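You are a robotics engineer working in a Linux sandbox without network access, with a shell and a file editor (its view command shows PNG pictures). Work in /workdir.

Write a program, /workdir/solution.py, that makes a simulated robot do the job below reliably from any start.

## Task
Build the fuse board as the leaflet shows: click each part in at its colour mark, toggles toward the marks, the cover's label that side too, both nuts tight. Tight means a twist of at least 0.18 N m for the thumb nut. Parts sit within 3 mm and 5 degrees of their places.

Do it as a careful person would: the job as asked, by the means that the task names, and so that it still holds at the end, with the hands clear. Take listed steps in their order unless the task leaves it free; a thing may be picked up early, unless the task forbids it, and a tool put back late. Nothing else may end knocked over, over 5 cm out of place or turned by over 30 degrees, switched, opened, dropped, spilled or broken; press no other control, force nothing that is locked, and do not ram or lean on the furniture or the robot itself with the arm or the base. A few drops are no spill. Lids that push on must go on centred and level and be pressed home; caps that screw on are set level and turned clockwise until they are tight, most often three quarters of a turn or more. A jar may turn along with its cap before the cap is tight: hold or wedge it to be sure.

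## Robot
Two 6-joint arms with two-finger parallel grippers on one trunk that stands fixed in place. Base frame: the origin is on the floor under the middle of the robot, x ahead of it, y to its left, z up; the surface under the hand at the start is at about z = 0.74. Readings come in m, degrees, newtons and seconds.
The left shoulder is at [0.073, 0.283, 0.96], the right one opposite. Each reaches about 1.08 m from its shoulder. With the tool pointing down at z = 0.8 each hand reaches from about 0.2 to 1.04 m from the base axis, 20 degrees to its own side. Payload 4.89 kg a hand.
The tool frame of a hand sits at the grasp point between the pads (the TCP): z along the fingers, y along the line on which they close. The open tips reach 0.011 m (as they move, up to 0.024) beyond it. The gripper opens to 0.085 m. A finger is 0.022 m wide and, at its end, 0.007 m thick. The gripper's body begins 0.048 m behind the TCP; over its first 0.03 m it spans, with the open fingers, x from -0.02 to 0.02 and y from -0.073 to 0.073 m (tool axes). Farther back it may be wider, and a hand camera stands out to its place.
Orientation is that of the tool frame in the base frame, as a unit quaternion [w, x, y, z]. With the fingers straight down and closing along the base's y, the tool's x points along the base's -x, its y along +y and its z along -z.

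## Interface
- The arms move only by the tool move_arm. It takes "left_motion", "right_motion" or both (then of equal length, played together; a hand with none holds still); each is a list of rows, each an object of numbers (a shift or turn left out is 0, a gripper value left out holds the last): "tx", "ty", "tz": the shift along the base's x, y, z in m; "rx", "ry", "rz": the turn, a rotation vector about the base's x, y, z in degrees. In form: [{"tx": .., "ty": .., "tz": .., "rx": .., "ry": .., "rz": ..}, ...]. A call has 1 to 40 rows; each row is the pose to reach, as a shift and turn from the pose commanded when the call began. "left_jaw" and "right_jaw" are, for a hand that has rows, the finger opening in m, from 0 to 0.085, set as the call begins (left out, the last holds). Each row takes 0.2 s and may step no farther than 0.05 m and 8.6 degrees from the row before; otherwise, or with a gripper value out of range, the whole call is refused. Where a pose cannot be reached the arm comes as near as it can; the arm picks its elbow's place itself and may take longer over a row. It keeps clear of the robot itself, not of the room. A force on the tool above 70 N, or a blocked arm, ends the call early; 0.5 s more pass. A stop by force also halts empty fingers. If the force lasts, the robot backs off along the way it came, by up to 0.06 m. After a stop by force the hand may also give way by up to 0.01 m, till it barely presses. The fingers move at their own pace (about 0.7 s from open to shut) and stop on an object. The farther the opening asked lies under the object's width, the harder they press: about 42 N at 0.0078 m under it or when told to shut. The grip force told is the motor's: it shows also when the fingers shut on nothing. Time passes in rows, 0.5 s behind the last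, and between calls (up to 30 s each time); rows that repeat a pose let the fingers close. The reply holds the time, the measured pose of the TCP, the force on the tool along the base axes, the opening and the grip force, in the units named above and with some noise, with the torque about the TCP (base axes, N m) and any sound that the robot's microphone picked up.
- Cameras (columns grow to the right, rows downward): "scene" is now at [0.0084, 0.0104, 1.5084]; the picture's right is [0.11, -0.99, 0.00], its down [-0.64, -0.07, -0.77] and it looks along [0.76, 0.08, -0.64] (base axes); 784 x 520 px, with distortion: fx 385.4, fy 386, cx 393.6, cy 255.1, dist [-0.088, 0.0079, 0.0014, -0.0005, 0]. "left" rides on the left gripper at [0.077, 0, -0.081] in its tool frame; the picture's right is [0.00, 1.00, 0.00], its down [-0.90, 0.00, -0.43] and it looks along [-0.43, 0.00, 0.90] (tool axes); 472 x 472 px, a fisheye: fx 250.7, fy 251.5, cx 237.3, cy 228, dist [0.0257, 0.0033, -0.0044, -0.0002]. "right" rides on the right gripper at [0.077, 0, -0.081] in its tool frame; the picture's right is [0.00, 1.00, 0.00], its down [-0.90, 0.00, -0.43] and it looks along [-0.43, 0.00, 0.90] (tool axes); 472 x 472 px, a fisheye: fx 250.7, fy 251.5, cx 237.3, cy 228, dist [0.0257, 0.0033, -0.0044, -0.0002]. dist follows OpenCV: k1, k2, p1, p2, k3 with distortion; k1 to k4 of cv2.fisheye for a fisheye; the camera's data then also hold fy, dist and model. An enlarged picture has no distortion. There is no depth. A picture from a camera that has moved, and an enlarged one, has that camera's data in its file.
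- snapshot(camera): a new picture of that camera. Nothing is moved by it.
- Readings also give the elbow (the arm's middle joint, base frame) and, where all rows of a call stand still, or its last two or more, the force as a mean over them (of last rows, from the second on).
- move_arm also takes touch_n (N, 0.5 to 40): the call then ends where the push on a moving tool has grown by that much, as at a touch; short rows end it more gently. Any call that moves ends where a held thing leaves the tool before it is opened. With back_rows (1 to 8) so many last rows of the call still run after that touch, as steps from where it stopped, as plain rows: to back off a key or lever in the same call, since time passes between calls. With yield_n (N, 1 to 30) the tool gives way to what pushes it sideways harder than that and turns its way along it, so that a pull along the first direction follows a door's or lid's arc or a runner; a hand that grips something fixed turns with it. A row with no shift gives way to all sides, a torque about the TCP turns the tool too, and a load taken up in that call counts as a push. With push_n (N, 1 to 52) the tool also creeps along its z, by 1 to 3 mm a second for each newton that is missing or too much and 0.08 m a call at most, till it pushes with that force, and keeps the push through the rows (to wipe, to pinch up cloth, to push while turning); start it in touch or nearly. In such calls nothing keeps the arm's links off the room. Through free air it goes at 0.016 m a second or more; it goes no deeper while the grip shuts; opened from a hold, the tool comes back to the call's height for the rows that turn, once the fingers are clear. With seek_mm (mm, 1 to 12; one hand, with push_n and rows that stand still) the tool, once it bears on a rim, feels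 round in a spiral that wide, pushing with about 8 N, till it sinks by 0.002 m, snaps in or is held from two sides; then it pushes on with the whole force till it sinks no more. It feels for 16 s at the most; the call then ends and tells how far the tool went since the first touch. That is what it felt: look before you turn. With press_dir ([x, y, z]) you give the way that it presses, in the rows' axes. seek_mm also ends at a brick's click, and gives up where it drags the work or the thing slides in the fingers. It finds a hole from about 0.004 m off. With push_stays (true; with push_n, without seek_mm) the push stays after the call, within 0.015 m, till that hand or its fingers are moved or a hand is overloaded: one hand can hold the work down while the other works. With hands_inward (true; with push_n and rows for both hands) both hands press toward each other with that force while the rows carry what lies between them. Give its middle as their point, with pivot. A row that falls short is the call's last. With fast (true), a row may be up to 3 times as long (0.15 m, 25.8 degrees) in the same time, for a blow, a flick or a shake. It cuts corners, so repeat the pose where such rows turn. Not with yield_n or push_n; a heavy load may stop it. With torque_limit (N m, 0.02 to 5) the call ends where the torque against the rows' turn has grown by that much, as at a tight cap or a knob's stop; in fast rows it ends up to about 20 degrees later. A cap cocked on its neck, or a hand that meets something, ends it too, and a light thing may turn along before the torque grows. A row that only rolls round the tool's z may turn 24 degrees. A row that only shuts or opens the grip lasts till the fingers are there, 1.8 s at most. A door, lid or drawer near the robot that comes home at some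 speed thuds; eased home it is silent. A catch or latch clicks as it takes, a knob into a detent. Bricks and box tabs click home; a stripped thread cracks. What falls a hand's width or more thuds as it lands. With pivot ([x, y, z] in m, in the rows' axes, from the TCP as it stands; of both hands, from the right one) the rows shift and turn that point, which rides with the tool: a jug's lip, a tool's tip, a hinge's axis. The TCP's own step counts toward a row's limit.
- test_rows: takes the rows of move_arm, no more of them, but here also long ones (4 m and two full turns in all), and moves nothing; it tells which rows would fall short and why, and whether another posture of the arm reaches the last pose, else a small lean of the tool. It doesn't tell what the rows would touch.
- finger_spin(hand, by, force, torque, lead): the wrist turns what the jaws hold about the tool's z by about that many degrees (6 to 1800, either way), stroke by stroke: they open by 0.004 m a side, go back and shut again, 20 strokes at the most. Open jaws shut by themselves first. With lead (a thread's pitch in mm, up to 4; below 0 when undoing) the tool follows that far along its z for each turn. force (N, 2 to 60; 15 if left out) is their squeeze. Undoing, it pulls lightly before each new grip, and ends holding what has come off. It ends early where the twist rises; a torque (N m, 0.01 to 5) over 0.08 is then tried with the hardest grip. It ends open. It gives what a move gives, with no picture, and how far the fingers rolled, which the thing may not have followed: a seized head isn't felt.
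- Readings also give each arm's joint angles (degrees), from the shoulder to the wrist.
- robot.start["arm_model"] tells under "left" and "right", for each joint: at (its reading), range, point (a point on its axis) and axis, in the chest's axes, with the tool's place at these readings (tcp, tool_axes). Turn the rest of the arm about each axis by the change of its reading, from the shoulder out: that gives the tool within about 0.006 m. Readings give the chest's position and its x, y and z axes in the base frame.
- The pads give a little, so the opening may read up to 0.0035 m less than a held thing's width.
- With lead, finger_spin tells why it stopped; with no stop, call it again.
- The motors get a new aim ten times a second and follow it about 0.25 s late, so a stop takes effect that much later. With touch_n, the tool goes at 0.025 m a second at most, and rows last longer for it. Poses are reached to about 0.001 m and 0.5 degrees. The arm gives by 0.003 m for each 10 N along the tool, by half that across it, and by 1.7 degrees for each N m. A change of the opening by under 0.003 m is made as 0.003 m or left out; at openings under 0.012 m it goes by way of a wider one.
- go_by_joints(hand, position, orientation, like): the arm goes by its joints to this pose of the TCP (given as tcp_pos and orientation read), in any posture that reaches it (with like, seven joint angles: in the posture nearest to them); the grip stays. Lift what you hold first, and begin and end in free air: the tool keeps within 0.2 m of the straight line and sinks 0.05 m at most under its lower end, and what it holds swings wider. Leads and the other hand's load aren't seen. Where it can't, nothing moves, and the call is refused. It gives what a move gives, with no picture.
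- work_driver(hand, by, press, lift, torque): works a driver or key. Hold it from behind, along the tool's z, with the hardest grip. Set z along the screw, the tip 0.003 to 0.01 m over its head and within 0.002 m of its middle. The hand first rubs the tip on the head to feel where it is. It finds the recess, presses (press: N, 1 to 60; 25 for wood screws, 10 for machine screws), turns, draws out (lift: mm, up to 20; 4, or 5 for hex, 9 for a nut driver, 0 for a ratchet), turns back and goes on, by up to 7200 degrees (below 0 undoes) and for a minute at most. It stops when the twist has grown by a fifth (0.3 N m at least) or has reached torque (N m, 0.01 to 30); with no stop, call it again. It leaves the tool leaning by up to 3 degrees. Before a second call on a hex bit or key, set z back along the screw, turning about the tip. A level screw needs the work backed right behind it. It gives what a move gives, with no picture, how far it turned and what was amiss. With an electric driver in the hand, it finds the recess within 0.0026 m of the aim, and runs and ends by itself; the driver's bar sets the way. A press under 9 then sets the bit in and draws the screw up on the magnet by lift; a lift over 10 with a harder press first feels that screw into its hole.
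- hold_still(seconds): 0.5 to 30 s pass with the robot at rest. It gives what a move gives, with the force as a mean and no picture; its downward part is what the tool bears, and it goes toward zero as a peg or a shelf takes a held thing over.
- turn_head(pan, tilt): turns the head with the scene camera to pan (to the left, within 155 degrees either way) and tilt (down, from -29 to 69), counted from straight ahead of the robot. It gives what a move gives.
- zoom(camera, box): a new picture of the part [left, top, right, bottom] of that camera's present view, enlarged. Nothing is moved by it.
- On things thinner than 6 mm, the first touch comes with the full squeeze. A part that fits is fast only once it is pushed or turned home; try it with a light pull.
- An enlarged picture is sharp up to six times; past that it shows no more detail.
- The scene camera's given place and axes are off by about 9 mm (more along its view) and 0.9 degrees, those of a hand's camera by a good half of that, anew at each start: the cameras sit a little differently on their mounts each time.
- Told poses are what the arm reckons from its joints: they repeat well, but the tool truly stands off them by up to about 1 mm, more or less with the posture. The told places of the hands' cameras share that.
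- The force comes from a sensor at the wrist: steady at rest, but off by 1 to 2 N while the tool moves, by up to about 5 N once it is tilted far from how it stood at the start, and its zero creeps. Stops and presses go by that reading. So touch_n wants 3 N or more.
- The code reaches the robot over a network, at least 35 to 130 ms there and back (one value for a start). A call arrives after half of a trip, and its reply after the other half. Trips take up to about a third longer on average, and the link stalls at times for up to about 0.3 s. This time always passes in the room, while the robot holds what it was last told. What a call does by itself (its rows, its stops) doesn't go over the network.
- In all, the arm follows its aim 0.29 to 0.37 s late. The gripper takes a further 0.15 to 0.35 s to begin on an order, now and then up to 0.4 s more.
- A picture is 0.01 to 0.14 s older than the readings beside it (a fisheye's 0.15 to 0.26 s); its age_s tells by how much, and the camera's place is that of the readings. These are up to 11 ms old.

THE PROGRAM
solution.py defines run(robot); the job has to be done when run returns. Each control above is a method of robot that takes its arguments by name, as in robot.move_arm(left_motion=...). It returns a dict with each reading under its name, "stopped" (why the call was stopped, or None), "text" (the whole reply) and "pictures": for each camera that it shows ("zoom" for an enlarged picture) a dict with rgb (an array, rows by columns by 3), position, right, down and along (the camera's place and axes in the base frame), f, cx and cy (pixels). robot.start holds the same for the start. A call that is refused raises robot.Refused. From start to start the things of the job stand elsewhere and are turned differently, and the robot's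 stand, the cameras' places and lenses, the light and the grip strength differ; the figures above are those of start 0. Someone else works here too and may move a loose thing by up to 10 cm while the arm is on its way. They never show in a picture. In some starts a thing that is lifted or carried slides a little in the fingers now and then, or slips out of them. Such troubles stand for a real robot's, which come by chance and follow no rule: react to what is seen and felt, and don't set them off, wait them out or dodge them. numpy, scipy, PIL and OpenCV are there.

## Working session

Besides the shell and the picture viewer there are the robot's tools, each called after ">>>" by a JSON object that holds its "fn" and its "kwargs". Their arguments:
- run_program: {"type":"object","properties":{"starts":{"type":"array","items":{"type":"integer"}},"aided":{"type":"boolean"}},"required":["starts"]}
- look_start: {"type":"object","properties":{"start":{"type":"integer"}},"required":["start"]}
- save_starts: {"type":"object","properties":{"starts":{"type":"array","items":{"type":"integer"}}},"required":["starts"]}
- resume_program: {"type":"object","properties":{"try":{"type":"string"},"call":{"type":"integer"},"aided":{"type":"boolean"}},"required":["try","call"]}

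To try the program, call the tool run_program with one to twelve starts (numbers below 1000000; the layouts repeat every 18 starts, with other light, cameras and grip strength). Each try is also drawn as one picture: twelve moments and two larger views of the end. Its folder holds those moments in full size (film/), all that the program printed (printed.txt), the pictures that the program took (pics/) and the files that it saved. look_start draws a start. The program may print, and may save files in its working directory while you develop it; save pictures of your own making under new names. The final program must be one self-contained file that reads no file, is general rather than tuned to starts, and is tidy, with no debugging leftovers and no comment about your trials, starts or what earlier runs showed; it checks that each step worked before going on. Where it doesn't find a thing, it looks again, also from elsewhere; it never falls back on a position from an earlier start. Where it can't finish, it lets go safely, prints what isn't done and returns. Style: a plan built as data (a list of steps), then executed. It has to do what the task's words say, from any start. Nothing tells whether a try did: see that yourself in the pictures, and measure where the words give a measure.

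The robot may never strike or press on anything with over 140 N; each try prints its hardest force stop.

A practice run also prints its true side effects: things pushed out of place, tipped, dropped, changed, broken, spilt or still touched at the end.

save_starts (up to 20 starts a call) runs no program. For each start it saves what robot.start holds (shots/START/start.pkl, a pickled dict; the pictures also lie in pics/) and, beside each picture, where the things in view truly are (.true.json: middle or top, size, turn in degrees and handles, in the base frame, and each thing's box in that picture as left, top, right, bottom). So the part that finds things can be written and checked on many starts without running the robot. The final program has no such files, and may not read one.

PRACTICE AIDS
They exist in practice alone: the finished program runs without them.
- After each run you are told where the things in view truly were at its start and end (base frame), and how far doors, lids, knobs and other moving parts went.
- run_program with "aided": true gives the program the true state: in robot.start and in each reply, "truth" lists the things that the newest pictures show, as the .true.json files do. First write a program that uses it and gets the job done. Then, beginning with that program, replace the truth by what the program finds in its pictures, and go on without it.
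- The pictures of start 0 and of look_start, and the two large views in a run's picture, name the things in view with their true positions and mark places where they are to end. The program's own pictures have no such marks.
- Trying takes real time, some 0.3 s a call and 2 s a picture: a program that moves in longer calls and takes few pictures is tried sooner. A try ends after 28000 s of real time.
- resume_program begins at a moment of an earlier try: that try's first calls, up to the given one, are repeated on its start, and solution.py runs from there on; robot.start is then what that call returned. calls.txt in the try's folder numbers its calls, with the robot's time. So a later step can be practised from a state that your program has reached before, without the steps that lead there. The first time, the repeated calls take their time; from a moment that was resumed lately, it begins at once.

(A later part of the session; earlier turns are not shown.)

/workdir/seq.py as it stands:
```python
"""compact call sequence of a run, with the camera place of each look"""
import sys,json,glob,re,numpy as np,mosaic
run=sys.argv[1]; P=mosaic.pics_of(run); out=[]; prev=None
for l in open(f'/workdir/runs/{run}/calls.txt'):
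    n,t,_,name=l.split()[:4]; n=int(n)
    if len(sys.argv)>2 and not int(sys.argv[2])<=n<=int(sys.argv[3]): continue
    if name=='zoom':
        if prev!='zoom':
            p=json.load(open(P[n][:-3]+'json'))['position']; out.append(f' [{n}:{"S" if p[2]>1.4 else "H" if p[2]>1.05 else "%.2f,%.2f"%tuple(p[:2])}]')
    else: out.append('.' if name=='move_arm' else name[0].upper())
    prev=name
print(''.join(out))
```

```bash
cd /workdir && sed -n 1270,1700p solution.py
```

```text
    It starts from some rests of the part, tilted by about so many radians.
    """
    rng, shape = np.random.default_rng(0), kind.shape
    points, normals, colours, area = shape.skin(300, rng)
    anchor = points[colours == kind.colour].mean(0)

    def gains(axes, where):
        world = (points - anchor) @ axes.transpose(0, 2, 1) + where[:, None]
        total = -0.7 * len(comparisons) * np.clip(-relief.clearance(world) / 0.004 - 0.25, 0, 1).sum(1)
        for c in comparisons:
            facing = np.maximum(np.einsum("nij,ni->nj", axes, unit(c.view.eye - where)) @ normals.T, 0)
            v, u, shown = c.cells(world)
            total += (facing * shown * c.gain[colours, v, u]).sum(1)
        return total * area / len(comparisons)

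    grid = place + np.stack(np.meshgrid(*[np.arange(-60, 61, 3) * MM] * 3), 3)
    votes = sum(c.news(kind.colour)[v, u] * shown for c in comparisons for v, u, shown in [c.cells(grid)])
    votes = (votes * (relief.clearance(grid) > 0)).astype(float)
    if votes.max() < 2:
        return []
    chance = gaussian_filter(votes ** 4, 1.5).ravel() ** 3
    where = rng.choice(grid.reshape(-1, 3), 10000 if tilt else 2000, p=chance / chance.sum())
    spins = Rotation.from_rotvec(rng.uniform(0, 2 * np.pi, (len(where), 1)) * Z)
    tilts = Rotation.from_rotvec(tilt * rng.normal(size=(len(where), 3)))
    axes = (spins * tilts).as_matrix() @ rng.choice(rests, len(where))[:, :3, :3]
    freedom = 0.3 * np.array([tilt > 0, tilt > 0, 1])
    best = np.concatenate([gains(axes[k:k + 1000], where[k:k + 1000]) for k in range(0, len(where), 1000)])
    for keep, spread in zip(np.geomspace(*((100, 20) if tilt else (20, 5)), 16).astype(int), np.geomspace(1, 0.1, 16)):
        order = np.argsort(-best)[:keep]
        axes, where, best = axes[order], where[order], best[order]
        for k in range(keep):
            sizes = spread * rng.uniform(0, 1, (2, 40, 1))
            turned = Rotation.from_rotvec(freedom * sizes[0] * rng.normal(size=(40, 3))).as_matrix() @ axes[k]
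            shifted = where[k] + (0.003 + 0.08 * shape.radius) * sizes[1] * rng.normal(size=(40, 3))
            tried = gains(turned, shifted)
            if tried.max() > best[k]:
                axes[k], where[k], best[k] = turned[tried.argmax()], shifted[tried.argmax()], tried.max()
    poses = []
    for k in np.argsort(-best):
        T = pose(where[k], axes[k]) @ shift(*-anchor)
        distinct = all(apart(T @ alike, U)[1] > 10 for U in poses for alike in kind.alike)
        if distinct and best[k] > max(100e-6, 0.6 * best.max()):
            poses.append(T)
    return poses[:6 if tilt else 3]


def find_anyhow(kind, comparisons, relief, place, blinds):
    """The best sighting of a part that lies near a place, flat or tilted; it scores 0 if there is none."""
    views, best = [c.view.behind(blinds) for c in comparisons], Sighting(0, None)
    flips = [shift(*kind.shape.middle) @ turn(axis, 180) @ shift(*-kind.shape.middle) for axis in (X, Y)]
    spans = (15, 10, 7) * (kind is COVER) + (5, 3, 2, 1.2)
    for rests, tilt in [([rest], 0) for rest in kind.rests] + [(kind.rests, 0.3), (kind.rests, 2)]:
        guesses = poses_explaining(kind, comparisons, relief, place, rests, tilt)
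        guesses += [guess @ flip for guess in guesses[:bool(tilt)] for flip in flips]
        best = max([best] + [judge(kind, guess, views, spans, ANYHOW, 0.35) for guess in guesses], key=lambda s: s.score)
        if tilt and (best.score > 0.8 or not guesses):
            break
    return best


# ---------------------------------------------------------------- choosing grips and stops on the way

JAW_ROOM = 0.011            # the jaws open this much wider than a part
CRUISE = 0.095              # between places, nothing on the tool is lower than this over the table
STEEPEST = 60               # the most that the tool leans from straight down
AT_SEAT = 0.01              # a part that has fallen so close to its seat can be fastened from there

# The tool at T in a part's frame, closing on `width`, may be shifted by any of `offsets`. For each,
# `contact` is the middle of the pads' patch on the part and `cost` grows as that patch shrinks.
Grip = namedtuple("Grip", "T width offsets contact cost")


def way_out(tool):
    """The most upward direction in which open fingers can leave a part."""
    return unit(Z - tool[2, 1] * tool[:3, 1])


@functools.lru_cache(2)
def grips_of(kind):
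    grips = []
    for rank, (axis, span) in enumerate(kind.zones):
        zone = Boxes.from_mm([span])
        centre, half = zone.centre[0], zone.half[0]
        width, (u, v) = 2 * half @ axis, np.eye(3)[axis == 0]
        steps = np.linspace(-1, 1, 29)[1::2]
        face = (steps[:, None, None] * (half @ u) * u + steps[:, None] * (half @ v) * v).reshape(-1, 3)
        for angle in np.radians(np.arange(0, 360, 5)):
            along = np.cos(angle) * u + np.sin(angle) * v
            side = np.cross(axis, along)
            s, d = face @ side, face @ along
            sides = np.arange(-9, 10) * 1.5 * MM
            depths = np.arange(d.min() + 0.005, min(d.max() + 0.008, d.min() + 0.04), MM)
            tips = np.stack(np.meshgrid(sides, depths), 2).reshape(-1, 2)
            covered = (abs(s - tips[:, :1]) < 0.011) & (d < tips[:, 1:]) & (d > tips[:, 1:] - 0.0375)
            area = covered.mean(1) * 4 * (half @ u) * (half @ v)
            contact = centre + covered @ face / np.maximum(covered.sum(1), 1)[:, None]
            offsets = tips @ np.array([side, along])
            for sign in (1, -1):
                T = pose(centre - tip_reach(width) * along, np.array([sign * side, sign * axis, along]).T)
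                free = gripper_boxes(min(width + 0.004, WIDEST)).at(T).gaps(kind.shape.solid, offsets, most=0.002) > 0.0015
                good = free & (area > 35e-6)
                if good.any():
                    cost = 120e-6 / area[good] + abs(tips[good, 0]) / 0.03 + 0.8 * min(rank, 3)
                    grips.append(Grip(T, width, offsets[good], contact[good], cost))
    return grips


class Place:
    """A pose of a part, with the cost of holding it there in each grip.

    `leaning` is the usual lean of the tool; its camera should be toward the `open_side`, if there is one.
    """

    def __init__(self, planner, T, leaning=50, steepest=STEEPEST, open_side=np.zeros(3)):
        self.planner, self.T, self.leaning, self.open_side, self.known = planner, T, leaning, open_side, {}
        down = -np.array([grip.T[:3, 2] for grip in planner.grips]) @ np.array([(T @ a)[2, :3] for a in planner.kind.alike]).T
        self.lean = np.degrees(np.arccos(np.clip(down, -1, 1)))
        self.usable = self.lean < steepest + 1

    def costs(self, hand, k):
        """For each offset of grip k: the least cost, and the turn among those alike that gives it."""
        if (hand, k) not in self.known:
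            kind, grip = self.planner.kind, self.planner.grips[k]
            costs = np.full((len(kind.alike), len(grip.offsets)), np.inf)
            for a in np.nonzero(self.usable[k])[0]:
                T = self.T @ kind.alike[a]
                costs[a] = (self.planner.holding_costs(hand, k, T) + (self.lean[k, a] / self.leaning) ** 2
                            + 2 * ((T @ grip.T)[:3, 0] @ self.open_side < 0))
            self.known[hand, k] = costs.min(0), costs.argmin(0)
        return self.known[hand, k]


# A hand takes a part (read as being at `source`) with the tool at `grip` in its frame, closing from
# `opening` to `width`, and sets it at `target`.
Carry = namedtuple("Carry", "cost hand grip opening width source target final")


class Planner:
    """Finds how a part gets to its seat: at once, or set down and gripped anew on the way.

    To get a part out of a corner, the fingers may come closer than usual by `squeeze`.
    """

    def __init__(self, bench, step, without=None, grips=None, squeeze=0.0):
        self.bench, self.kind, self.grips, self.squeeze = bench, step.kind, grips or grips_of(step.kind), squeeze
        self.board, self.clutter = bench.board_boxes().grown(1.5 * MM - squeeze), bench.clutter(without).grown(-1.6 * squeeze)
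        self.obstacles = bench.obstacles(without)
        self.surroundings = Boxes.join([self.obstacles, bench.table.top])
        board = bench.board["scene"]
        self.seat = Place(self, board @ step.seat, 18, step.steepest, board[:3, 0] * step.aside)
        self.routes, self.exits = {}, {}

    def opening(self, grip):
        return min(grip.width + JAW_ROOM - 1.5 * self.squeeze, WIDEST)

    def can_leave(self, k, way):
        """For each offset of grip k: whether the open fingers pass the part itself along a way in its frame."""
        grip, key = self.grips[k], (k, *way.round(2))
        if key not in self.exits:
            fingers = gripper_boxes(self.opening(grip)).at(grip.T)
            self.exits[key] = fingers.gaps(self.kind.shape.solid, grip.offsets, CRUISE * way, 0.002) > 0.0015
        return self.exits[key]

    def holding_costs(self, hand, k, T):
        """For each offset of grip k on the part at T: the cost, or inf where the hand cannot come down there."""
        grip = self.grips[k]
        tool, offsets = T @ grip.T, grip.offsets @ T[:3, :3].T
        arm, way, barred = self.bench.rig.arms[hand], way_out(tool), np.full(len(offsets), np.inf)
        shut, wide = (gripper_boxes(opening).at(tool) for opening in (grip.width, self.opening(grip)))
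        good = min(shut.lowest(), wide.lowest()) + offsets[:, 2] - self.bench.table.z >= 0.002
        if not good.any():
            return barred
        rise = max(0.05, self.bench.table.z + CRUISE - self.kind.shape.hull.at(T).lowest()) + 0.01
        (low, low_slack), (high, high_slack) = (arm.solve(tool, offsets + by * way) for by in (-0.003, rise))
        good &= (np.minimum(low_slack, high_slack) > 4) & (abs(low - high).max(1) < 60)
        if not good.any():
            return barred
        n = np.nonzero(good)[0][good.sum() // 2]
        links = Boxes.join([arm.links(low[n]), arm.links(high[n])])
        good &= links.gaps(self.surroundings, offsets - offsets[n], most=0.005) > 0.004
        if not good.any():
            return barred
        room, free = (Boxes.join([shut, wide]).gaps(boxes, offsets, CRUISE * way, most)
                      for boxes, most in ((self.clutter, 0.006), (self.board, MM)))
        good &= (room > 0) & (free > 0) & self.can_leave(k, way @ T[:3, :3])
        lever = np.linalg.norm((apply(T, grip.contact) - apply(T, self.kind.shape.middle))[:, :2], axis=1)
        strain = (np.maximum(0, 40 - low[:, 2]) / 25) ** 2 + (np.maximum(0, abs(low[:, 5]) - 120) / 60) ** 2
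        cost = lever / 0.02 + (1 - room / 0.006) + strain + (hand == "left") * 0.05 + self.bench.shyness(hand, tool)
        return np.where(good, cost, np.inf)

    def carry(self, source, target):
        """The cheapest single carry between two places, or None."""
        best = None
        shared = np.nonzero(source.usable.any(1) & target.usable.any(1))[0]
        floor = [self.grips[k].cost.min() + sum((p.lean[k].min() / p.leaning) ** 2 for p in (source, target)) for k in shared]
        for least, k in sorted(zip(floor, shared)):
            for hand in HANDS if best is None or least + 0.5 < best.cost else ():
                grip, (taking, a) = self.grips[k], source.costs(hand, k)
                if np.isfinite(taking).any():
                    setting, b = target.costs(hand, k)
                    costs = grip.cost + taking + setting
                    n = costs.argmin()
                    if costs[n] < (best.cost if best else np.inf):
                        best = Carry(costs[n], hand, shift(*grip.offsets[n]) @ grip.T, self.opening(grip), grip.width,
                                     source.T @ self.kind.alike[a[n]], target.T @ self.kind.alike[b[n]], target is self.seat)
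        return best

    def stops(self):
        """Places on the table where the part may be set down, the handiest first; on its end only at a pinch."""
        stops = []
        for point in self.bench.free_spots(self.kind.shape.radius, self.obstacles):
            for rest in self.kind.rests[:None if self.squeeze else 3]:
                for angle in (0, 180, 90, 270, 45, 135, 225, 315)[::2 if len(self.kind.alike) > 1 else 1]:
                    T = shift(*point) @ turn(Z, angle) @ rest
                    if self.kind.shape.hull.at(T).grown(0.005).clears(self.obstacles, CRUISE * Z):
                        stops.append(Place(self, T))
        return stops

    def route(self, place, carries, enough=10):
        """The first carry of a cheap way to the seat in so many carries (with the cost of all), or None."""
        if (place, carries) not in self.routes:
            found = [self.carry(place, self.seat)] if carries == 1 else []
            for stop in self.stops if carries > 1 else ():
                onward = stop is not place and self.route(stop, carries - 1, 1)
                first = onward and self.carry(place, stop)
                if first:
                    found.append(first._replace(cost=first.cost + onward.cost))
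                    if len(found) == enough:
                        break
            self.routes[place, carries] = min(filter(None, found), key=lambda c: c.cost, default=None)
        return self.routes[place, carries]

    def next_carry(self, thing):
        """The first carry for a loose part; one that lies askew or in a corner is first set down squarely."""
        place = Place(self, thing.T)
        askew = thing.askew and not in_place(self.kind, thing.T, self.seat.T, AT_SEAT)
        if any(np.isfinite(place.costs(hand, k)[0]).any() for k in np.nonzero(place.usable.any(1))[0] for hand in HANDS):
            for carries in range(2 if askew or self.squeeze else 1, 5):
                if self.route(place, carries):
                    return self.route(place, carries)
        return None


# ---------------------------------------------------------------- what is known of the bench, and how it is learnt

TABLE_HEIGHT = 0.74
PARKED = {"right": shift(0.45, -0.36, 1.27) @ DOWN, "left": shift(0.45, 0.36, 1.27) @ DOWN}
# Heights from which the hands' cameras look over the table, with places (x, y in its frame) and turns of the tool.
LOOKOUTS = [(0.42, [(-0.08, y, 0) for y in (-0.42, -0.15, 0.12, 0.38)]),
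            (0.3, [(x, y, a) for y in (-0.55, -0.3, -0.1, 0.1, 0.3, 0.55) for x, a in ((-0.22, 90), (0.02, -90))])]


def looking_at(point, distance, axes):
    """The tool's pose, turned as `axes`, from which its camera looks at a point."""
    return shift(*(point - apply(axes @ HAND_CAMERA, distance * Z))) @ axes


class Bench:
    """The table, the board, the loose parts and those in place.

    Each arm reckons a little differently, so `board` holds the board's pose for each camera.
    `mishaps` are the carries that went wrong in the present step, and `doubtful` the points
    where a part then turned out not to lie as it seemed.
    """

    def __init__(self, rig, kinds):
        self.rig, self.wanted = rig, list(kinds)
        self.table, self.board, self.loose, self.assembly = None, {}, [], BOARD
        self.mishaps, self.doubtful = [], []

    def shyness(self, hand, tool):
        """The cost of a pose of the tool for being like those of earlier mishaps."""
        return 1.5 * sum(m.hand == hand and np.less(apart(T @ m.grip, tool), (0.05, 12)).all()
                         for m in self.mishaps for T in (m.source, m.target))

    def note_fitted(self, kind, seat):
        self.wanted.remove(kind)
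        self.assembly = self.assembly.holding(kind.shape, seat)

    def board_boxes(self, camera="scene"):
        return self.assembly.solid.at(self.board[camera])

    def clutter(self, without=None):
        return Boxes.join([self.table.room.grown(0.012)] + [t.boxes.grown(0.004) for t in self.loose if t is not without])

    def obstacles(self, without=None):
        return Boxes.join([self.clutter(without), self.board_boxes().grown(MM)] if self.board else [])

    def blinds(self, without=None, camera="scene"):
        return Boxes.join([self.table.backdrop, self.board_boxes(camera)] + [t.boxes for t in self.loose if t is not without])

    def free_spots(self, radius, obstacles):
        """Points on the table with room round them, well apart; the open ones near the board first."""
        steps = [np.arange(0.03 + radius - half, half - radius - 0.03, 0.015) for half in self.table.half]
        points = apply(self.table.T, [(x, y, 0) for x in steps[0] for y in steps[1]])
        room = obstacles.distances(points + 0.005 * Z).min(0) - radius
        handy = self.board["scene"][:3, 3] * (0, 1, 1) + 0.62 * X
        cost = (np.linalg.norm((points - handy) * (1.5, 1, 0), axis=1) - 5 * np.minimum(room, 0.06)
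                - 5 * np.minimum(self.table.inset(points), 0.12))
        spots = []
        for k in np.argsort(cost):
            if room[k] > 0 and len(spots) < 10 and all(np.linalg.norm(points[k] - spot) > 0.07 for spot in spots):
                spots.append(points[k])
        return spots

    # ------------------------------------------------------------ getting about

    def carried(self, hand, load=None):
        return Boxes.join([gripper_boxes(self.rig.opening(hand))] + ([] if load is None else [load]))

    def can_be_at(self, hand, T):
        arm = self.rig.arms[hand]
        q = arm.joints(T)
        return q is not None and Boxes.join([self.carried(hand).at(T), arm.links(q)]).grown(0.01).clears(self.obstacles())

    def over(self, hand, T, load=None):
        """T, raised till all that rides with the tool is at the height for travel."""
        return raised(T, max(0, self.table.z + CRUISE - self.carried(hand, load).at(T).lowest()))

    def approach(self, hand, tool):
        """The pose from which the hand comes down to take something with the tool at that pose."""
        return self.over(hand, shift(*0.05 * way_out(tool)) @ tool)

    def rise(self, hand, load=None):
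        goal = self.over(hand, self.rig.tool(hand), load)
        if apart(goal, self.rig.tool(hand))[0] > 0.004:
            self.rig.move(hand, [raised(self.rig.tool(hand), 0.004), goal], within=0.004, step=0.025, rest=0)

    def travel(self, hand, goal, load=None, rest=3, **options):
        """Take the hand to a pose: straight there, or else by way of one over the middle of the table."""
        other = HANDS[hand == HANDS[0]]
        if goal is not PARKED[hand]:
            self.park(other)
        obstacles, carried = Boxes.join([self.obstacles(), self.rig.body(other).grown(0.015)]), self.carried(hand, load)
        start = self.rig.tool(hand)
        ways = [[start, goal]] + [[start, pose((x, goal[1, 3] / 2, TABLE_HEIGHT + z), T[:3, :3]), goal]
                                  for z in (0.2, 0.3, 0.45) for x in (0.7, 0.6) for T in (DOWN, goal, start)]
        for way in ways:
            legs = [self.rig.path(hand, A, B, carried, obstacles) for A, B in zip(way, way[1:])]
            if all(legs):
                return self.rig.move(hand, sum(legs, []), rest=rest, **options)
        raise Setback(f"no free way for the {hand} hand")

    def park(self, hand):
        if apart(self.rig.tool(hand), PARKED[hand])[0] > 0.01:
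            if self.table:
                self.rise(hand)
            self.travel(hand, PARKED[hand], within=0.005, rest=0)

    # ------------------------------------------------------------ learning the bench

    def learn(self, pan, tilt):
        """Find the table and the board, calibrate the three cameras on the board, and find the parts."""
        rig, scene = self.rig, self.rig.cameras["scene"]
        for camera in rig.cameras.values():
            camera.mount = np.eye(4)
        for hand in HANDS:
            self.park(hand)
        rig.turn_head(pan, tilt)
        wide = rig.look("scene")
        scene.white = guess_white(wide)
        self.table = Table(wide, TABLE_HEIGHT)
        self.board["scene"] = find_board(self.overview(), self.table)
        for hand in HANDS:
            self.board[hand] = self.calibrate_hand(hand)
        if apart(*(self.board[hand] for hand in HANDS))[0] > 0.005:
            raise Setback("the two hands see the board in different places")
        self.board["scene"], view = between(*(self.board[hand] for hand in HANDS), 0.5), self.overview()
        seen = find_board(view, self.table)
        scene.white = board_white(view, seen)
        calibrate(BOARD, [(view, seen)], self.board["scene"], ON_BOARD / 10, noise=0.006)
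        self.table = Table(wide, self.board["scene"][2, 3])
        self.survey()

    def overview(self):
        for hand in HANDS:
            self.park(hand)
        return self.rig.look("scene", np.r_[self.table.corners() - 0.02 * Z, self.table.corners() + 0.08 * Z], 0.0009)

    def viewpoints(self, hand, point, distance, count):
        """Some poses, as unlike each other as may be, from which the hand's camera can look at a point."""
        arm, poses = self.rig.arms[hand], []
        outward = np.cross(unit((point - arm.base) * (1, 1, 0)), Z)
        for lean, angle in itertools.product((10, 28, 0), range(-150, 151, 30)):
            T = self.over(hand, looking_at(point, distance, turn(outward, lean) @ turn(Z, angle) @ DOWN))
            if (T @ HAND_CAMERA)[2, 2] < -0.7 and self.can_be_at(hand, T):
                poses.append(T)
        chosen = sorted(poses, key=lambda T: (T @ HAND_CAMERA)[2, 2])[:1]
        while len(chosen) < min(count, len(poses)):
            chosen.append(max(poses, key=lambda T: min(apart(T, U)[1] + 2 * np.degrees(np.linalg.norm(T[:3, 2] - U[:3, 2]))
                                                       for U in chosen)))
        return sorted(chosen, key=lambda T: arm.joints(T)[5])

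    def calibrate_hand(self, hand):
        camera, rough, fits = self.rig.cameras[hand], self.board["scene"], []
        for T in self.viewpoints(hand, rough[:3, 3], 0.25, 6):
            self.travel(hand, T)
            view = self.rig.look(hand, BOARD.hull.grown(0.02).at(rough).corners(), 0.0005)
            camera.white = guess_white(view) if camera.white is None else camera.white
            try:
                seen = find_board(view, self.table)
            except Setback:
                continue
            fits.append((view, fit(BOARD, seen, [view], (2, 1.5, 1), ANYHOW)))
        sightings = [(view, found.T) for view, found in fits if found.support > 0.75 * max(f.support for _, f in fits)]
        if len(sightings) < 3:
            raise Setback(f"the {hand} camera did not make out the board")
        camera.white = np.median([board_white(view, T) for view, T in sightings], 0)
        level = shift(*sightings[0][1][:3, 3]) @ turn(Z, heading(sightings[0][1][:, 0]))
        found = calibrate(BOARD, sightings, level, ON_TABLE * (2, 2, 20, 0.5, 0.5, 1))
        if found.support < 0.5:
            raise Setback(f"the {hand} camera's views of the board disagree")
        return found.T

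    def missing(self):
        kinds = list(self.wanted)
        for thing in self.loose:
            kinds.remove(thing.kind)
        return kinds

    def survey(self):
        """Find the loose parts anew: from ever more places, at rest on the table or else askew, till all are found."""
        self.loose, searched, doubtful = [], [], self.doubtful
        for height, places in LOOKOUTS:
            for least_score, views in zip((0.7, 0.6), itertools.tee(self.views_from(height, places))):
                for view, within in views:
                    view = view.behind(self.blinds())
                    self.loose += find_parts(view, self.table, self.missing(), within, doubtful, least_score)
                    if not self.missing():
                        return
```

```bash
cd /workdir && sed -n 1700,2151p solution.py
```

```text
                        return
            doubtful = []
            for view, _ in self.views_from(height, [self.before_board()] + places):
                for kind in [kind for kind in KINDS if kind in self.missing()]:
                    for place in self.compare(view, "scene", 2).patches(kind.colour, 60e-6)[:2]:
                        new = all(other is not kind or np.linalg.norm(place - there) > 0.04 for other, there in searched)
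                        if new and kind in self.missing():
                            searched.append((kind, place))
                            self.find_askew(kind, place)
                if not self.missing():
                    return

    def before_board(self):
        x, y, _ = apply(inv(self.table.T), self.board["scene"][:3, 3])
        return x - 0.08, y, 0

    def views_from(self, height, places):
        """Views from a height over some places of the table, then from the head; each with the range it is good for."""
        for x, y, angle in places:
            point = apply(self.table.T, (x, y, 0))
            for lean, hand in itertools.product((0, 15, 30), HANDS[::-1] if y > 0 else HANDS):
                axes = turn(Y, -lean) @ turn(Z, angle) @ DOWN
                T = shift(*(point + (height - 0.08) * -axes[:3, 2] - 0.077 * axes[:3, 0])) @ axes
                if self.can_be_at(hand, T):
                    self.travel(hand, T)
                    reach = Boxes.from_mm([(-650, 650, -650, 650, 0, 0)]).corners() * height
                    yield self.rig.look(hand, point + reach, 0.0007), 0.7 * height
                    break
        yield self.overview(), np.inf

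    def scenery(self, camera):
        """All that is known, as boxes and their colours."""
        things = [(self.assembly, self.board[camera])] + [(t.kind.shape, t.T) for t in self.loose]
        return (Boxes.join([self.table.top, self.table.leaflet] + [shape.painted.at(T) for shape, T in things]),
                np.concatenate([[TABLE, WHITE]] + [shape.colours for shape, _ in things]))

    def compare(self, view, camera, stride):
        return Comparison(view.behind(self.table.backdrop.grown(0.01)), *self.scenery(camera), stride)

    def find_askew(self, kind, place):
        """Look at a place from several sides for a part that lies there anyhow."""
        hand, reach = HANDS[bool(place[1] > 0)], min(2 * kind.shape.radius + 0.03, 0.2)
        for _ in range(2):
            comparisons = []
            for T in self.viewpoints(hand, place, 0.24 + kind.shape.radius / 3, 4):
                self.travel(hand, T)
                view = self.rig.look(hand, place + reach * np.r_[np.eye(3)[:2], -np.eye(3)[:2]], 0.0005)
                comparisons.append(self.compare(view, hand, 2))
            relief = Relief(self.scenery(hand)[0], place, reach + 0.06)
            score, thing = find_anyhow(kind, comparisons, relief, place, self.blinds(camera=hand))
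            if not 0.4 < score < 0.8 or np.linalg.norm(thing.middle - place) < 0.025:
                break
            place = thing.middle
        if score > 0.58:
            if kind is NUT:
                thing.T = thing.T @ turn(Z, heading(thing.T[2]))
            thing.askew = abs(thing.T[2, :3]).max() < 0.9995 or thing.boxes.lowest() > self.table.z + 0.002
            self.loose.append(thing)

    def examine(self, hand, thing):
        """Measure where a loose part lies, with the camera of the hand that is over it."""
        shape = thing.kind.shape
        view = self.rig.look(hand, shape.hull.grown(0.02).at(thing.T).corners(), 0.0004).behind(self.blinds(thing, hand))
        if thing.askew:
            if colour_match(shape, thing.T, view).shown < 0.4:
                return
            score, seen = judge(thing.kind, thing.T, [view], (2.5, 1.5, 1), ANYHOW / 20, 0.3)
        else:
            guesses = spot_finely(shape, thing.T, view, self.board[hand][2, 3], 0.015).T, thing.T
            spans = (12, 7) * (thing.kind is COVER) + (3, 1.8, 1.2, 0.8)
            score, seen = max((judge(thing.kind, T, [view], spans, least=0.3) for T in guesses), key=lambda s: s.score)
        if score < 0.5:
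            raise Setback(f"the {thing.kind.name} is not where it was")
        thing.T = seen.T

    def examine_board(self, hand, assembly, load=None):
        """Measure where the board lies, with all that is fitted to it; returns how far it was off."""
        T = self.board[hand]
        blinds = Boxes.join([t.boxes for t in self.loose] + [self.carried(hand, load).at(self.rig.tool(hand))])
        view = self.rig.look(hand, assembly.hull.at(T).corners(), 0.0005).behind(blinds.grown(MM))
        found = find_moved(assembly, T, view)
        if found.support < 0.3:
            raise Setback("the board is not where it was")
        self.move_board(T, found.T)
        return apart(T, found.T)[0]

    def find_board_again(self):
        """See from high up whether the board has been moved, and where to."""
        for view, _ in self.views_from(0.38, [self.before_board()]):
            T = self.board[view.camera.name]
            found = find_moved(self.assembly, T, view.behind(self.table.backdrop))
            if found.support > 0.4:
                if np.greater(apart(T, found.T), (0.003, 1)).any():
                    self.move_board(T, shift(*found.T[:2, 3], T[2, 3]) @ turn(Z, heading(found.T[:, 0])))
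                return

    def move_board(self, old, new):
        self.board = {camera: new @ inv(old) @ T for camera, T in self.board.items()}


# ---------------------------------------------------------------- the job

TOUCH = 5                   # N: a hand that feels this much on its way down has met something
LIGHT_PULL = 6              # N
HARDEST_PUSH = 52           # N
NUT_SNUG = 0.28             # N m: a nut that takes this twist is home
NUT_TIGHT = 0.45            # N m: the last turn, well over the 0.18 that counts as tight
NUT_PITCH = 1.0             # mm
NUT_ON_STUD = 0.0095        # a nut that is no higher than this over its seat has the stud in it
IN_SEAT = np.array([0.002, 0.002, 0.002, 0.02, 0.02, 0.02])
SQUEEZES = (0, 0.0012, 0.0025, 0.004)
ATTEMPTS = 10

# A part in the hand: its pose in the tool's frame, and the opening of the jaws on it.
Load = namedtuple("Load", "hand kind T opening")


class Job:
    def __init__(self, robot, plan):
        self.rig = Rig(robot)
        self.bench = Bench(self.rig, [step.kind for step in plan])
        self.load = self.carry = None

    def prepare(self):
        for pan, tilt in ((0, 45), (8, 40), (-8, 50), (0, 36)):
            try:
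                return self.bench.learn(pan, tilt)
            except Setback as setback:
                print(f"looking round: {setback}")
        raise GiveUp("the bench could not be made out")

    def perform(self, step):
        """Fit one part. After a setback, look at the bench afresh and begin again."""
        self.bench.mishaps, self.bench.doubtful, self.rig.signs = [], [], ""
        for attempt in range(ATTEMPTS):
            self.carry = None
            try:
                if attempt:
                    self.recover(step)
                    if self.fitted_after_all(step):
                        return
                for _ in range(6):
                    self.take(step)
                    if self.carry.final:
                        return step.fasten(self, step, inv(self.bench.board["scene"]) @ self.carry.target)
                    self.set_down(self.carry.target)
            except Setback as setback:
                print(f"{step.kind.name}: {setback}")
                if self.carry:
                    self.bench.mishaps.append(self.carry)
                    self.bench.doubtful += [] if self.load else [apply(self.carry.source, step.kind.shape.middle)]
        raise GiveUp(f"the {step.kind.name} could not be fitted")

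    def recover(self, step):
        self.empty_hands(step)
        self.bench.find_board_again()
        self.bench.survey()

    def empty_hands(self, step):
        if self.load and self.lost_load():
            self.release()
        if self.load:
            self.put_away(step)
        for hand in HANDS:
            self.bench.rise(hand)

    def fitted_after_all(self, step):
        """Whether a part that was taken for loose lies in its seat, after the sign that it is fast."""
        bench = self.bench
        for thing in bench.loose:
            if thing.kind is step.kind and step.sign in self.rig.signs:
                if in_place(step.kind, thing.T, bench.board["scene"] @ step.seat):
                    bench.loose.remove(thing)
                    bench.note_fitted(step.kind, step.seat)
                    return True
        return False

    def finish(self, step):
        """Leave the hands empty and clear of everything."""
        for _ in range(3):
            try:
                if self.bench.table:
                    self.empty_hands(step)
                for hand in HANDS:
                    self.bench.park(hand)
                return
            except Setback as setback:
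                print(f"clearing the hands: {setback}")

    # ------------------------------------------------------------ taking and carrying

    def choose(self, step):
        """A loose part for the step, and the next carry for it. What lies askew comes first, then what is upright."""
        things = [thing for thing in self.bench.loose if thing.kind is step.kind]
        things.sort(key=lambda thing: (not thing.askew, -round(thing.T[2, 2])))
        for thing, squeeze in itertools.product(things, SQUEEZES):
            carry = Planner(self.bench, step, thing, squeeze=squeeze).next_carry(thing)
            if carry:
                return thing, carry
        raise Setback("none in sight that can be gripped")

    def take(self, step):
        """Pick up a part for the step, as the next carry says."""
        rig, bench = self.rig, self.bench
        for _ in range(4):
            thing, carry = self.choose(step)
            self.carry, hand, expected = carry, carry.hand, thing.T
            bench.travel(hand, bench.approach(hand, carry.source @ carry.grip), **{hand + "_jaw": float(carry.opening)})
            bench.examine(hand, thing)
            distance, angle = min((apart(expected, thing.T @ alike) for alike in step.kind.alike), key=lambda d: d[1])
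            if distance < 0.004 and (angle < 4 or step.kind is NUT):
                break
        else:
            raise Setback("it looks different each time")
        source = min((thing.T @ alike for alike in step.kind.alike), key=lambda T: apart(T, carry.source)[1])
        tool = source @ carry.grip
        rig.move(hand, [bench.approach(hand, tool), shift(*0.03 * way_out(tool)) @ tool], within=0.001, touch_n=TOUCH)
        if rig.follow(hand, [tool], touch_n=TOUCH):
            rig.follow(hand, [shift(*MM * way_out(tool)) @ rig.tool(hand)])
        if apart(rig.tool(hand), tool)[0] > 0.005:
            raise Setback("the fingers do not get down to it")
        rig.set_jaws(hand, carry.width - 0.012)
        if not -0.0045 < rig.opening(hand) - carry.width < 0.002:
            rig.set_jaws(hand, carry.opening)
            raise Setback("the fingers did not close on it")
        bench.loose.remove(thing)
        offset = (inv(rig.tool(hand)) @ tool)[:3, 3] * (1, 0, 1)
        self.load = Load(hand, step.kind, shift(*offset) @ inv(carry.grip), rig.opening(hand))
        if not (thing.askew and self.is_stuck()):
            bench.rise(hand, self.load_boxes())
        elif not (carry.final and self.at_seat(step.seat)):
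            self.release()
            raise Setback("it does not come free")

    def is_stuck(self):
        """Try the part in the fingers with a light pull."""
        hand = self.load.hand
        return bool(self.rig.follow(hand, [raised(self.rig.tool(hand), 0.03)], step=0.004, touch_n=LIGHT_PULL))

    def load_boxes(self):
        return self.load.kind.shape.solid.at(self.load.T)

    def lost_load(self):
        return self.rig.opening(self.load.hand) < self.load.opening - 0.005

    def look_at_load(self):
        """Measure how the part lies in the fingers; it may have slid."""
        rig, (hand, kind, held, _) = self.rig, self.load
        view = rig.look(hand, kind.shape.hull.grown(0.015).at(rig.tool(hand) @ held).corners(), 0.0004)
        view, tool = view.behind(self.bench.blinds(camera=hand)), view.told @ inv(rig.perch[hand])
        found = None if self.lost_load() else find_in_fingers(kind.shape, tool, held, view)
        if found is None:
            raise Setback("it is not in the fingers as it was")
        self.load = self.load._replace(T=found)

    def tool_for(self, target):
        return target @ inv(self.load.T)

    def hover(self, target):
        """Carry the part over a pose."""
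        bench, hand = self.bench, self.load.hand
        bench.travel(hand, bench.over(hand, self.tool_for(target), self.load_boxes()), self.load_boxes())
        self.look_at_load()

    def check_room(self, target):
        """Make sure that the hand, as it now holds the part, can come down to the target and open there."""
        bench, hand, tool = self.bench, self.load.hand, self.tool_for(target)
        fingers = Boxes.join(gripper_boxes(min(self.load.opening + room, WIDEST)).at(tool) for room in (0, JAW_ROOM))
        free = fingers.grown(-MM).clears(bench.blinds(camera=hand), CRUISE * Z)
        if not free or fingers.lowest() < bench.board[hand][2, 3] or self.rig.arms[hand].joints(tool) is None:
            raise Setback("it has slid too far in the fingers")

    def lower(self, target):
        """Take the part straight down to a pose, from over it."""
        hand, tool = self.load.hand, self.tool_for(target)
        self.rig.move(hand, [self.bench.over(hand, tool, self.load_boxes()), tool], touch_n=TOUCH, rest=2)

    def release(self):
        hand = self.load.hand
        self.rig.set_jaws(hand, self.load.opening + JAW_ROOM)
        self.load = None
        self.bench.rise(hand)

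    def set_down(self, target):
        rig, bench, hand = self.rig, self.bench, self.load.hand
        target = raised(target, bench.board[hand][2, 3] - bench.table.z)
        self.hover(target)
        self.check_room(target)
        self.lower(raised(target, 0.004))
        rig.follow(hand, [raised(self.tool_for(target), -0.002)], step=0.001, touch_n=3)
        bench.loose.append(Thing(self.load.kind, target))
        self.release()

    def put_away(self, step):
        """Set the part down on a free spot of the table: squarely, or else just as it hangs in the fingers."""
        rig, bench, (hand, kind, held, opening) = self.rig, self.bench, self.load
        bench.rise(hand, self.load_boxes())
        planner = Planner(bench, step, grips=[Grip(inv(held), opening, np.zeros((1, 3)), kind.shape.middle[None], 0)])
        cost, turned, stop = min(((*(v[0] for v in stop.costs(hand, 0)), stop) for stop in planner.stops),
                                 key=lambda option: option[0], default=(np.inf, 0, None))
        try:
            if np.isfinite(cost):
                return self.set_down(stop.T @ kind.alike[turned])
        except Setback:
            if self.lost_load():
                return self.release()
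            bench.rise(hand, self.load_boxes())
        tool = rig.tool(hand)
        for spot in bench.free_spots(kind.shape.radius + 0.03, bench.obstacles()):
            there = shift(*(spot - apply(tool @ held, kind.shape.middle))[:2]) @ tool
            if bench.can_be_at(hand, there):
                bench.travel(hand, there, self.load_boxes())
                break
        rig.follow(hand, [raised(rig.tool(hand), bench.table.z - rig.tool(hand)[2, 3])], step=0.004, touch_n=TOUCH)
        self.release()

    # ------------------------------------------------------------ fitting; `seat` is a pose in the board's frame

    def at_seat(self, seat):
        hand, kind, held, _ = self.load
        return in_place(kind, self.rig.tool(hand) @ held, self.bench.board[hand] @ seat, AT_SEAT)

    def bring(self, step, seat, gap):
        """Bring the part to a gap over its seat, coming down a little aside of its neighbour."""
        if self.at_seat(seat):
            return
        bench, hand = self.bench, self.load.hand
        beside = shift(step.aside, 0, gap) @ seat
        for _ in range(3):
            self.hover(bench.board[hand] @ beside)
            if bench.examine_board(hand, bench.assembly, self.load_boxes()) < 0.004:
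                break
        self.check_room(bench.board[hand] @ seat)
        self.lower(bench.board[hand] @ beside)
        self.look_at_load()
        self.check_room(bench.board[hand] @ seat)
        self.rig.move(hand, [self.tool_for(bench.board[hand] @ raised(seat, gap))], within=0.0008, rest=2)

    def height_over(self, seat):
        hand = self.load.hand
        return (inv(self.bench.board[hand] @ seat) @ self.rig.tool(hand) @ self.load.T)[2, 3]

    def click_in(self, step, seat):
        rig, hand = self.rig, self.load.hand
        for _ in range(2):
            stuck = self.at_seat(seat)
            self.bring(step, seat, 0.008)
            rig.signs = ""
            for _ in range(16):
                stopped = rig.follow(hand, [raised(rig.tool(hand), -0.004)], step=0.0011)
                if stopped or step.sign in rig.signs or rig.force(hand)[2] > HARDEST_PUSH or self.height_over(seat) < -0.006:
                    break
            if stuck:
                rig.signs += step.sign      # it held against a pull and goes no deeper: it was home already
            rig.press(hand, 2)
            if step.sign in rig.signs or self.is_stuck():
                self.release()
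                return self.inspect(hand, step, seat)
            self.bench.rise(hand, self.load_boxes())
        raise Setback("it does not click")

    def lay_on(self, step, seat):
        rig, hand = self.rig, self.load.hand
        self.bring(step, seat, 0.028)
        rig.follow(hand, [raised(rig.tool(hand), -0.031)], step=0.002, touch_n=TOUCH)
        rig.press(hand, 10)
        if self.height_over(seat) > 0.002:
            rig.press(hand, 8, seek_mm=3)
            rig.press(hand, 10)
        rig.press(hand, 2)
        if self.height_over(seat) > 0.003:
            raise Setback("it does not go down")
        self.release()
        self.inspect(hand, step, seat)

    def screw_on(self, step, seat):
        rig, hand = self.rig, self.load.hand
        self.bring(step, seat, 0.017)
        rig.follow(hand, [raised(rig.tool(hand), -0.014)], step=0.001, touch_n=TOUCH - 1)
        if self.height_over(seat) > NUT_ON_STUD:
            rig.press(hand, 6, seek_mm=3)
        if self.height_over(seat) > NUT_ON_STUD:
            raise Setback("it does not go onto its stud")
        to_go = 360 * self.height_over(seat) / MM / NUT_PITCH
        self.square_up()
        for _ in range(6):
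            rig.signs = ""
            to_go -= rig.call("finger_spin", hand=hand, by=1800, torque=NUT_SNUG, lead=NUT_PITCH)["fingers rolled"]
            self.load = None
            if step.sign in rig.signs and to_go < 900:
                rig.call("finger_spin", hand=hand, by=90, torque=NUT_TIGHT, lead=NUT_PITCH)
                break
        self.bench.rise(hand)
        self.inspect(hand, step, seat)

    def square_up(self):
        """Bring the tool onto the axis of the nut that it holds on a stud."""
        rig, hand = self.rig, self.load.hand
        nut = (rig.tool(hand) @ self.load.T)[:3, 3]
        tool = shift(*(nut + self.carry.grip[2, 3] * Z)) @ turn(Z, heading(rig.tool(hand)[:, 1]) - 90) @ DOWN
        if np.greater(apart(tool, rig.tool(hand)), (0.0015, 2)).any():
            rig.set_jaws(hand, self.load.opening + JAW_ROOM)
            self.load = None
            rig.move(hand, [tool], within=0.0008, step=0.002, rest=2)

    def inspect(self, hand, step, seat):
        """Check that the part is fast and, as far as can be seen, in its place; the board may have been pushed along."""
        bench, shape = self.bench, step.kind.shape
        if step.sign not in self.rig.signs:
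            raise Setback("there is no sign that it is fast")
        for _ in range(2):
            T = bench.board[hand] @ seat
            view = self.rig.look(hand, shape.hull.grown(0.008).at(T).corners(), 0.0004).behind(bench.board_boxes(hand))
            found = fit(shape, T, [view], (3, 1.8, 1.2, 0.8), IN_SEAT)
            if found.count < 30 or (found.support > 0.4 and in_place(step.kind, found.T, T)):
                return bench.note_fitted(step.kind, seat)
            bench.examine_board(hand, bench.assembly.holding(shape, seat))
        raise Setback("it does not sit in its place")


# ---------------------------------------------------------------- the plan, in the leaflet's order

# A part of some kind is fastened at a seat in the board's frame, until the robot reports the `sign`. There the
# tool leans by `steepest` degrees at the most, and the part comes down so far `aside` along the rail.
Step = namedtuple("Step", "kind fasten sign seat steepest aside")


def at(x, y, z):
    return shift(x * MM, y * MM, z * MM)


BARS = {BLUE: NEUTRAL_BAR, GREEN: EARTH_BAR}
BREAKERS = {RED: MAIN_SWITCH, BLUE: TRIP_SWITCH, YELLOW: YELLOW_BREAKER, BLACK: BLACK_BREAKER, GREEN: GREEN_BREAKER}
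PLAN = (
    [Step(BARS[colour], Job.click_in, "snap", at(x, POCKET_Y, FLOOR), 25, 0) for x, colour in POCKET_MARKS]
    + [Step(BREAKERS[colour], Job.click_in, "snap", at(x, 0, RAIL_TOP - NOTCH), 25, 0.002) for x, _, colour in RAIL_MARKS]
    + [Step(END_STOP, Job.click_in, "snap", at(x, 0, RAIL_TOP - NOTCH), 25, 0.0015 * np.sign(x)) for x in STOP_MARKS]
    + [Step(COVER, Job.lay_on, "", at(0, 0, COVER_SEAT), 20, 0)]
    + [Step(NUT, Job.screw_on, "torque asked for", at(x, 0, COVER_SEAT + COVER_TOP), 0, 0) for x in (-STUD_X, STUD_X)]
)


def run(robot):
    job, steps = Job(robot, PLAN), list(PLAN)
    try:
        job.prepare()
        while steps:
            job.perform(steps[0])
            print(f"fitted: {steps.pop(0).kind.name}")
    except Exception as trouble:
        print(f"stopped: {trouble!r}\nnot done: {', '.join(step.kind.name for step in steps)}")
    job.finish((steps or PLAN)[0])
```

```bash
cd /workdir && cat runs/028_start232/printed.txt; python3 seq.py 028_start232 630 720 | cut -c1-200; cat dev.py | head -120; cat t35.py
```

```text
fitted: neutral bar
fitted: neutral bar
fitted: earth bar
fitted: main switch
fitted: trip switch
fitted: yellow breaker
fitted: black breaker
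fitted: black breaker
fitted: yellow breaker
fitted: green breaker
fitted: green breaker
fitted: end stop
fitted: end stop
fitted: cover
thumb nut: the thumb nut is not where it was
thumb nut: the left hand did not arrive (out of reach)
thumb nut: the left hand did not arrive (out of reach)
thumb nut: the left hand did not arrive (out of reach)
thumb nut: the left hand did not arrive (out of reach)
thumb nut: the left hand did not arrive (out of reach)
thumb nut: the left hand did not arrive (out of reach)
thumb nut: the left hand did not arrive (out of reach)
thumb nut: the left hand did not arrive (out of reach)
thumb nut: the left hand did not arrive (out of reach)
stopped: GiveUp('the thumb nut could not be fitted')
not done: thumb nut, thumb nut
..... [635:0.67,0.17]. [640:0.47,0.30].. [643:H].. [651:H]. [658:H].. [666:H]. [673:H]. [680:S]. [687:H]. [694:0.41,0.22]. [696:0.38,0.15]. [698:0.38,-0.03]. [700:0.40,0.05].. [703:0.64,0.36]. [705:0.
"""development helpers: logging wrapper, checkpoints"""
import sys; sys.path.insert(0,'/workdir')
import resource, core, pickle, time, numpy as np, cv2, os
from core import *
core.Carry.__new__.__defaults__=(None,)
np.set_printoptions(suppress=True,linewidth=200,precision=4)
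class Logged:
    def __init__(s,robot): s.r=robot; s.start=robot.start; s.Refused=robot.Refused; s.n=0; s.truth={}; s.t0=time.time(); s.verbose=True; s.note(robot.start)
    def note(s,r):
        s.last_truth=r.get('truth') or getattr(s,'last_truth',[])
        for t in r.get('truth') or []: s.truth[t['name'],tuple(t['centre'])]=t
    def __getattr__(s,name):
        f=getattr(s.r,name)
        def g(**a):
            s.n+=1
            r=f(**a); s.note(r)
            if name in('zoom','snapshot') and r.get('heard'): print('  heard',r['heard'])
            if name not in('zoom','snapshot') and s.verbose:
                h='left' if 'left_motion' in a or a.get('hand')=='left' else 'right'
                rows=a.get(h+'_motion',[]); o={k:(round(float(v),4) if isinstance(v,float) else v) for k,v in a.items() if 'motion' not in k}
                extra={k:v for k,v in r.items() if not k.startswith(('left_','right_','chest','head','pictures','text','stopped','truth','left joints','right joints')) and k!='t'}
                print(f"  #{s.n} t{r['t']:.1f} r{time.time()-s.t0:.0f} {name} {h} n{len(rows)} {o} p{np.array(r[h+'_tcp_pos'])} F{np.array(r[h+'_ft_force'])} M{np.array(r[h+'_moment'])} o{r[h+'_opening']} {r['stopped'] or ''} {extra or ''}")
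            return r
        return g
def dpose(A,B):
    D=inv(A)@B; return np.round(np.r_[D[:3,3]*1e3,np.degrees(rotvec(D))],2)
def overlay(view,shape,T,span=.001,im=None):
    if im is None: im=view.rgb[...,::-1].astype(np.uint8).copy()
    m=match_edges(shape,T,view,span)
    for p in view.project(apply(T,shape.edges.point[m.sought])): cv2.circle(im,tuple(np.round(p).astype(int)),1,(255,0,255),-1)
    for p in m.pixel: cv2.circle(im,tuple(np.round(p).astype(int)),1,(0,255,255),-1)
    return im
def save(obj,rig,name):
    r=rig.robot; rig.robot=None; pickle.dump(obj,open(name,'wb')); rig.robot=r
def _kind(name): return next(k for k in KINDS if k.name==name)
Kind.__reduce__=lambda s:(_kind,(s.name,))
def versus(things,truth):
    o=[]
    for th in things:
        c=[t for t in truth if th.kind.name in t['name']]
        if c:
            t=min(c,key=lambda t:np.linalg.norm(th.middle-t['centre'])); o.append(f"{th.kind.name[:7]} {np.round((th.middle-t['centre'])*1e3).astype(int)}{np.round(th.T[2,:3]).astype(int)}")
    return '; '.join(o)

def shrink(v):
    v=copy.copy(v); v.rgb=v.rgb.astype(np.float16); return v
def grow(v):
    v.rgb=v.rgb.astype(np.float32); return v
def hush(): print(('.'*0+' '*150+'\n')*20)

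def describe(c):
    t0,t1=c.source@c.grip,c.target@c.grip
    L=lambda t:np.degrees(np.arccos(np.clip(-t[2,2],-1,1)))
    return f"{c.hand} cost{c.cost:.1f} w{c.width*1e3:.0f} lean {L(t0):.0f}->{L(t1):.0f} tcp{np.round(c.grip[:3,3]*1e3,1)} from {c.source[:2,3].round(3)} to {c.target[:2,3].round(3)} up{c.target[2,:3].round().astype(int)}{' F' if c.final else ''}"
LOG=dict(robot=None,pics=True)
def spy():
    """log every fit with overlay"""
    of=core.fit
    def f(shape,guess,views,spans,loose,axes=None):
        r=of(shape,guess,views,spans,loose,axes)
        who=sys._getframe(1).f_code.co_name
        if who=='judge': who=sys._getframe(2).f_code.co_name
        if sys._getframe(2).f_code.co_name in('find_moved','<genexpr>') and who=='refine': who='find_moved'
        if who not in('find_askew','find_anyhow','find_moved','<lambda>','<listcomp>','sightings_at','find_board','calibrate','calibrate_hand','<genexpr>','<module>'):
            n=LOG['robot'].n
            print(f"   fit {who} #{n} d{dpose(guess,r.T)} sup{r.support:.2f} n{r.count} col{np.round(colour_match(shape,r.T,views[0])[:2],2)} f{views[0].f:.0f}")
            name=f'f{n:04}_{who}'
            while os.path.exists(name+'.jpg'): name+='_'
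            cv2.imwrite(name+'.jpg',overlay(views[0],shape,r.T))
        return r
    core.fit=f
    oc=Job.choose
    def ch(s,step):
        t=time.process_time(); th,c=oc(s,step); print(f'PLAN {step.kind.name} {time.process_time()-t:.1f}s',describe(c)); return th,c
    Job.choose=ch
def begin(robot,ckpt=None):
    robot=Logged(robot); LOG['robot']=robot; spy()
    if ckpt:
        job,extra=pickle.load(open(ckpt,'rb')); job.rig.robot=robot; job.rig.state.update(robot.start); robot.n=extra['n']
        upgrade(job.bench); job.bench.mishaps=[]; job.rig.signs=''; job.carry=None
        for t in job.bench.loose: t.askew=getattr(t,'askew',False)
        return robot,job,extra
    return robot,Job(robot,PLAN),{}
def ckpt(job,name=None,**extra):
    n=job.rig.robot.n; job.rig.state.pop('pictures',None); save((job,dict(extra,n=n)),job.rig,f'ck{n:04}.pkl'); print('CKPT',n,name or '','rss',resource.getrusage(0).ru_maxrss//1024)

def pack(views):
    o=[]
    for v in views:
        v=copy.copy(v); v.rgb=cv2.imencode('.png',v.rgb.round().astype(np.uint8))[1]; o.append(v)
    return o
def unpack(views):
    for v in views: v.rgb=cv2.imdecode(v.rgb,1).astype(np.float32)
    return views
def crop_overlay(view,shape,T,size=300):
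    im=overlay(view,shape,T); p=view.project(shape.hull.grown(.02).at(T).corners()); c=(p.min(0)+p.max(0))/2; r=np.ptp(p,axis=0).max()/2
    return cv2.warpAffine(im,np.array([[1,0,r-c[0]],[0,1,r-c[1]]])*size/2/r,(size,size),flags=cv2.INTER_AREA)
def spy_hunts():
    op,oa,ob=core.find_anyhow,Bench.find_askew,Bench.find_board_again
    last={}
    def pe(kind,comps,relief,place,blinds):
        t=time.process_time(); r=op(kind,comps,relief,place,blinds); last.update(views=[c.view for c in comps],best=r,place=place,t=time.process_time()-t); return r
    def fa(s,kind,place):
        n0=len(s.loose); before=list(s.loose); oa(s,kind,place); robot=LOG['robot']; n=robot.n
        b=copy.copy(s); b.rig=None; b.loose=before
        pickle.dump((b,kind,last['place'],pack(last['views']),robot.last_truth),open(f'h{n:04}.pkl','wb'))
        ok=len(s.loose)>n0
        print(f"HUNT #{n} {kind.name} at {place.round(3)} views{len(last['views'])} guesses{last['best'].score:.2f} {last['t']:.1f}s", 'FOUND '+versus(s.loose[-1:],robot.last_truth)+str(s.loose[-1].T[2,:3].round(2)) if ok else 'none')
        T=last['best'].thing.T if last['best'].thing else pose(place)
        if last['views']: cv2.imwrite(f'h{n:04}.jpg',np.hstack([crop_overlay(v,kind.shape,T) for v in last['views']]))
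    ot=Bench.travel
    def tr(s,hand,goal,load=None,*a,**k):
        try: return ot(s,hand,goal,load,*a,**k)
        except Setback as e:
            if 'no free' in str(e): s.rig.state.pop('pictures',None); save((s,hand,goal,load),s.rig,f'w{LOG["robot"].n:04}.pkl')
            raise
    Bench.travel=tr
    om=core.find_moved
    def fm(shape,T,view):
        r=om(shape,T,view); n=LOG['robot'].n; who=sys._getframe(1).f_code.co_name
from dev import *
import json,glob,time
run='024_start198'
def pic(n,kind='zoom'):
    d=json.load(open(f'runs/{run}/pics/{n:03}_{kind}.json')); d['rgb']=cv2.imread(f'runs/{run}/pics/{n:03}_{kind}.png')[...,::-1]; return d
def view(ns,cam): return View(stitch([pic(n) for n in ns]),cam)
scene,left,right=Camera('scene'),Camera('left'),Camera('right')
wide=view([6],scene); scene.white=guess_white(wide); table=Table(wide,.74)
t=time.time(); print(find_board(view(range(7,13),scene),table)[:3,3],time.time()-t)
for cam,starts in ((right,(15,20,26,31,37,42)),(left,(50,55,61,66,72,77))):
  S=[]
  for a in starts:
    v=view(range(a,a+4),cam)
    if cam.white is None: cam.white=guess_white(v)
    t=time.time()
    try: T=find_board(v,table)
    except Setback as e: print(e); continue
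    f=fit(BOARD,T,[v],(2,1.5,1),ANYHOW); S.append((v,f.T)); print(cam.name,a,f.T[:3,3],round(f.support,2),round(time.time()-t,1))
  cam.white=np.median([board_white(v,T) for v,T in S],0)
  level = shift(*S[0][1][:3, 3]) @ turn(Z, heading(S[0][1][:, 0]))
  f=calibrate(BOARD,S,level,ON_TABLE*(2,2,20,.5,.5,1)); print(f.T[:3,3],f.support,dpose(np.eye(4),cam.mount))
M=[]
for p in sorted(glob.glob('runs/0[12]*/')):
    c=sorted(glob.glob(p+'ck*.pkl'))
    if not c: continue
    try: job=pickle.load(open(c[0],'rb'))[0]
    except Exception: continue
    print(p[5:],*[dpose(np.eye(4),job.rig.cameras[h].mount).round(1) for h in (*HANDS,'scene')],[round(job.bench.board[h][2,3]*1e3,1) for h in HANDS])
```

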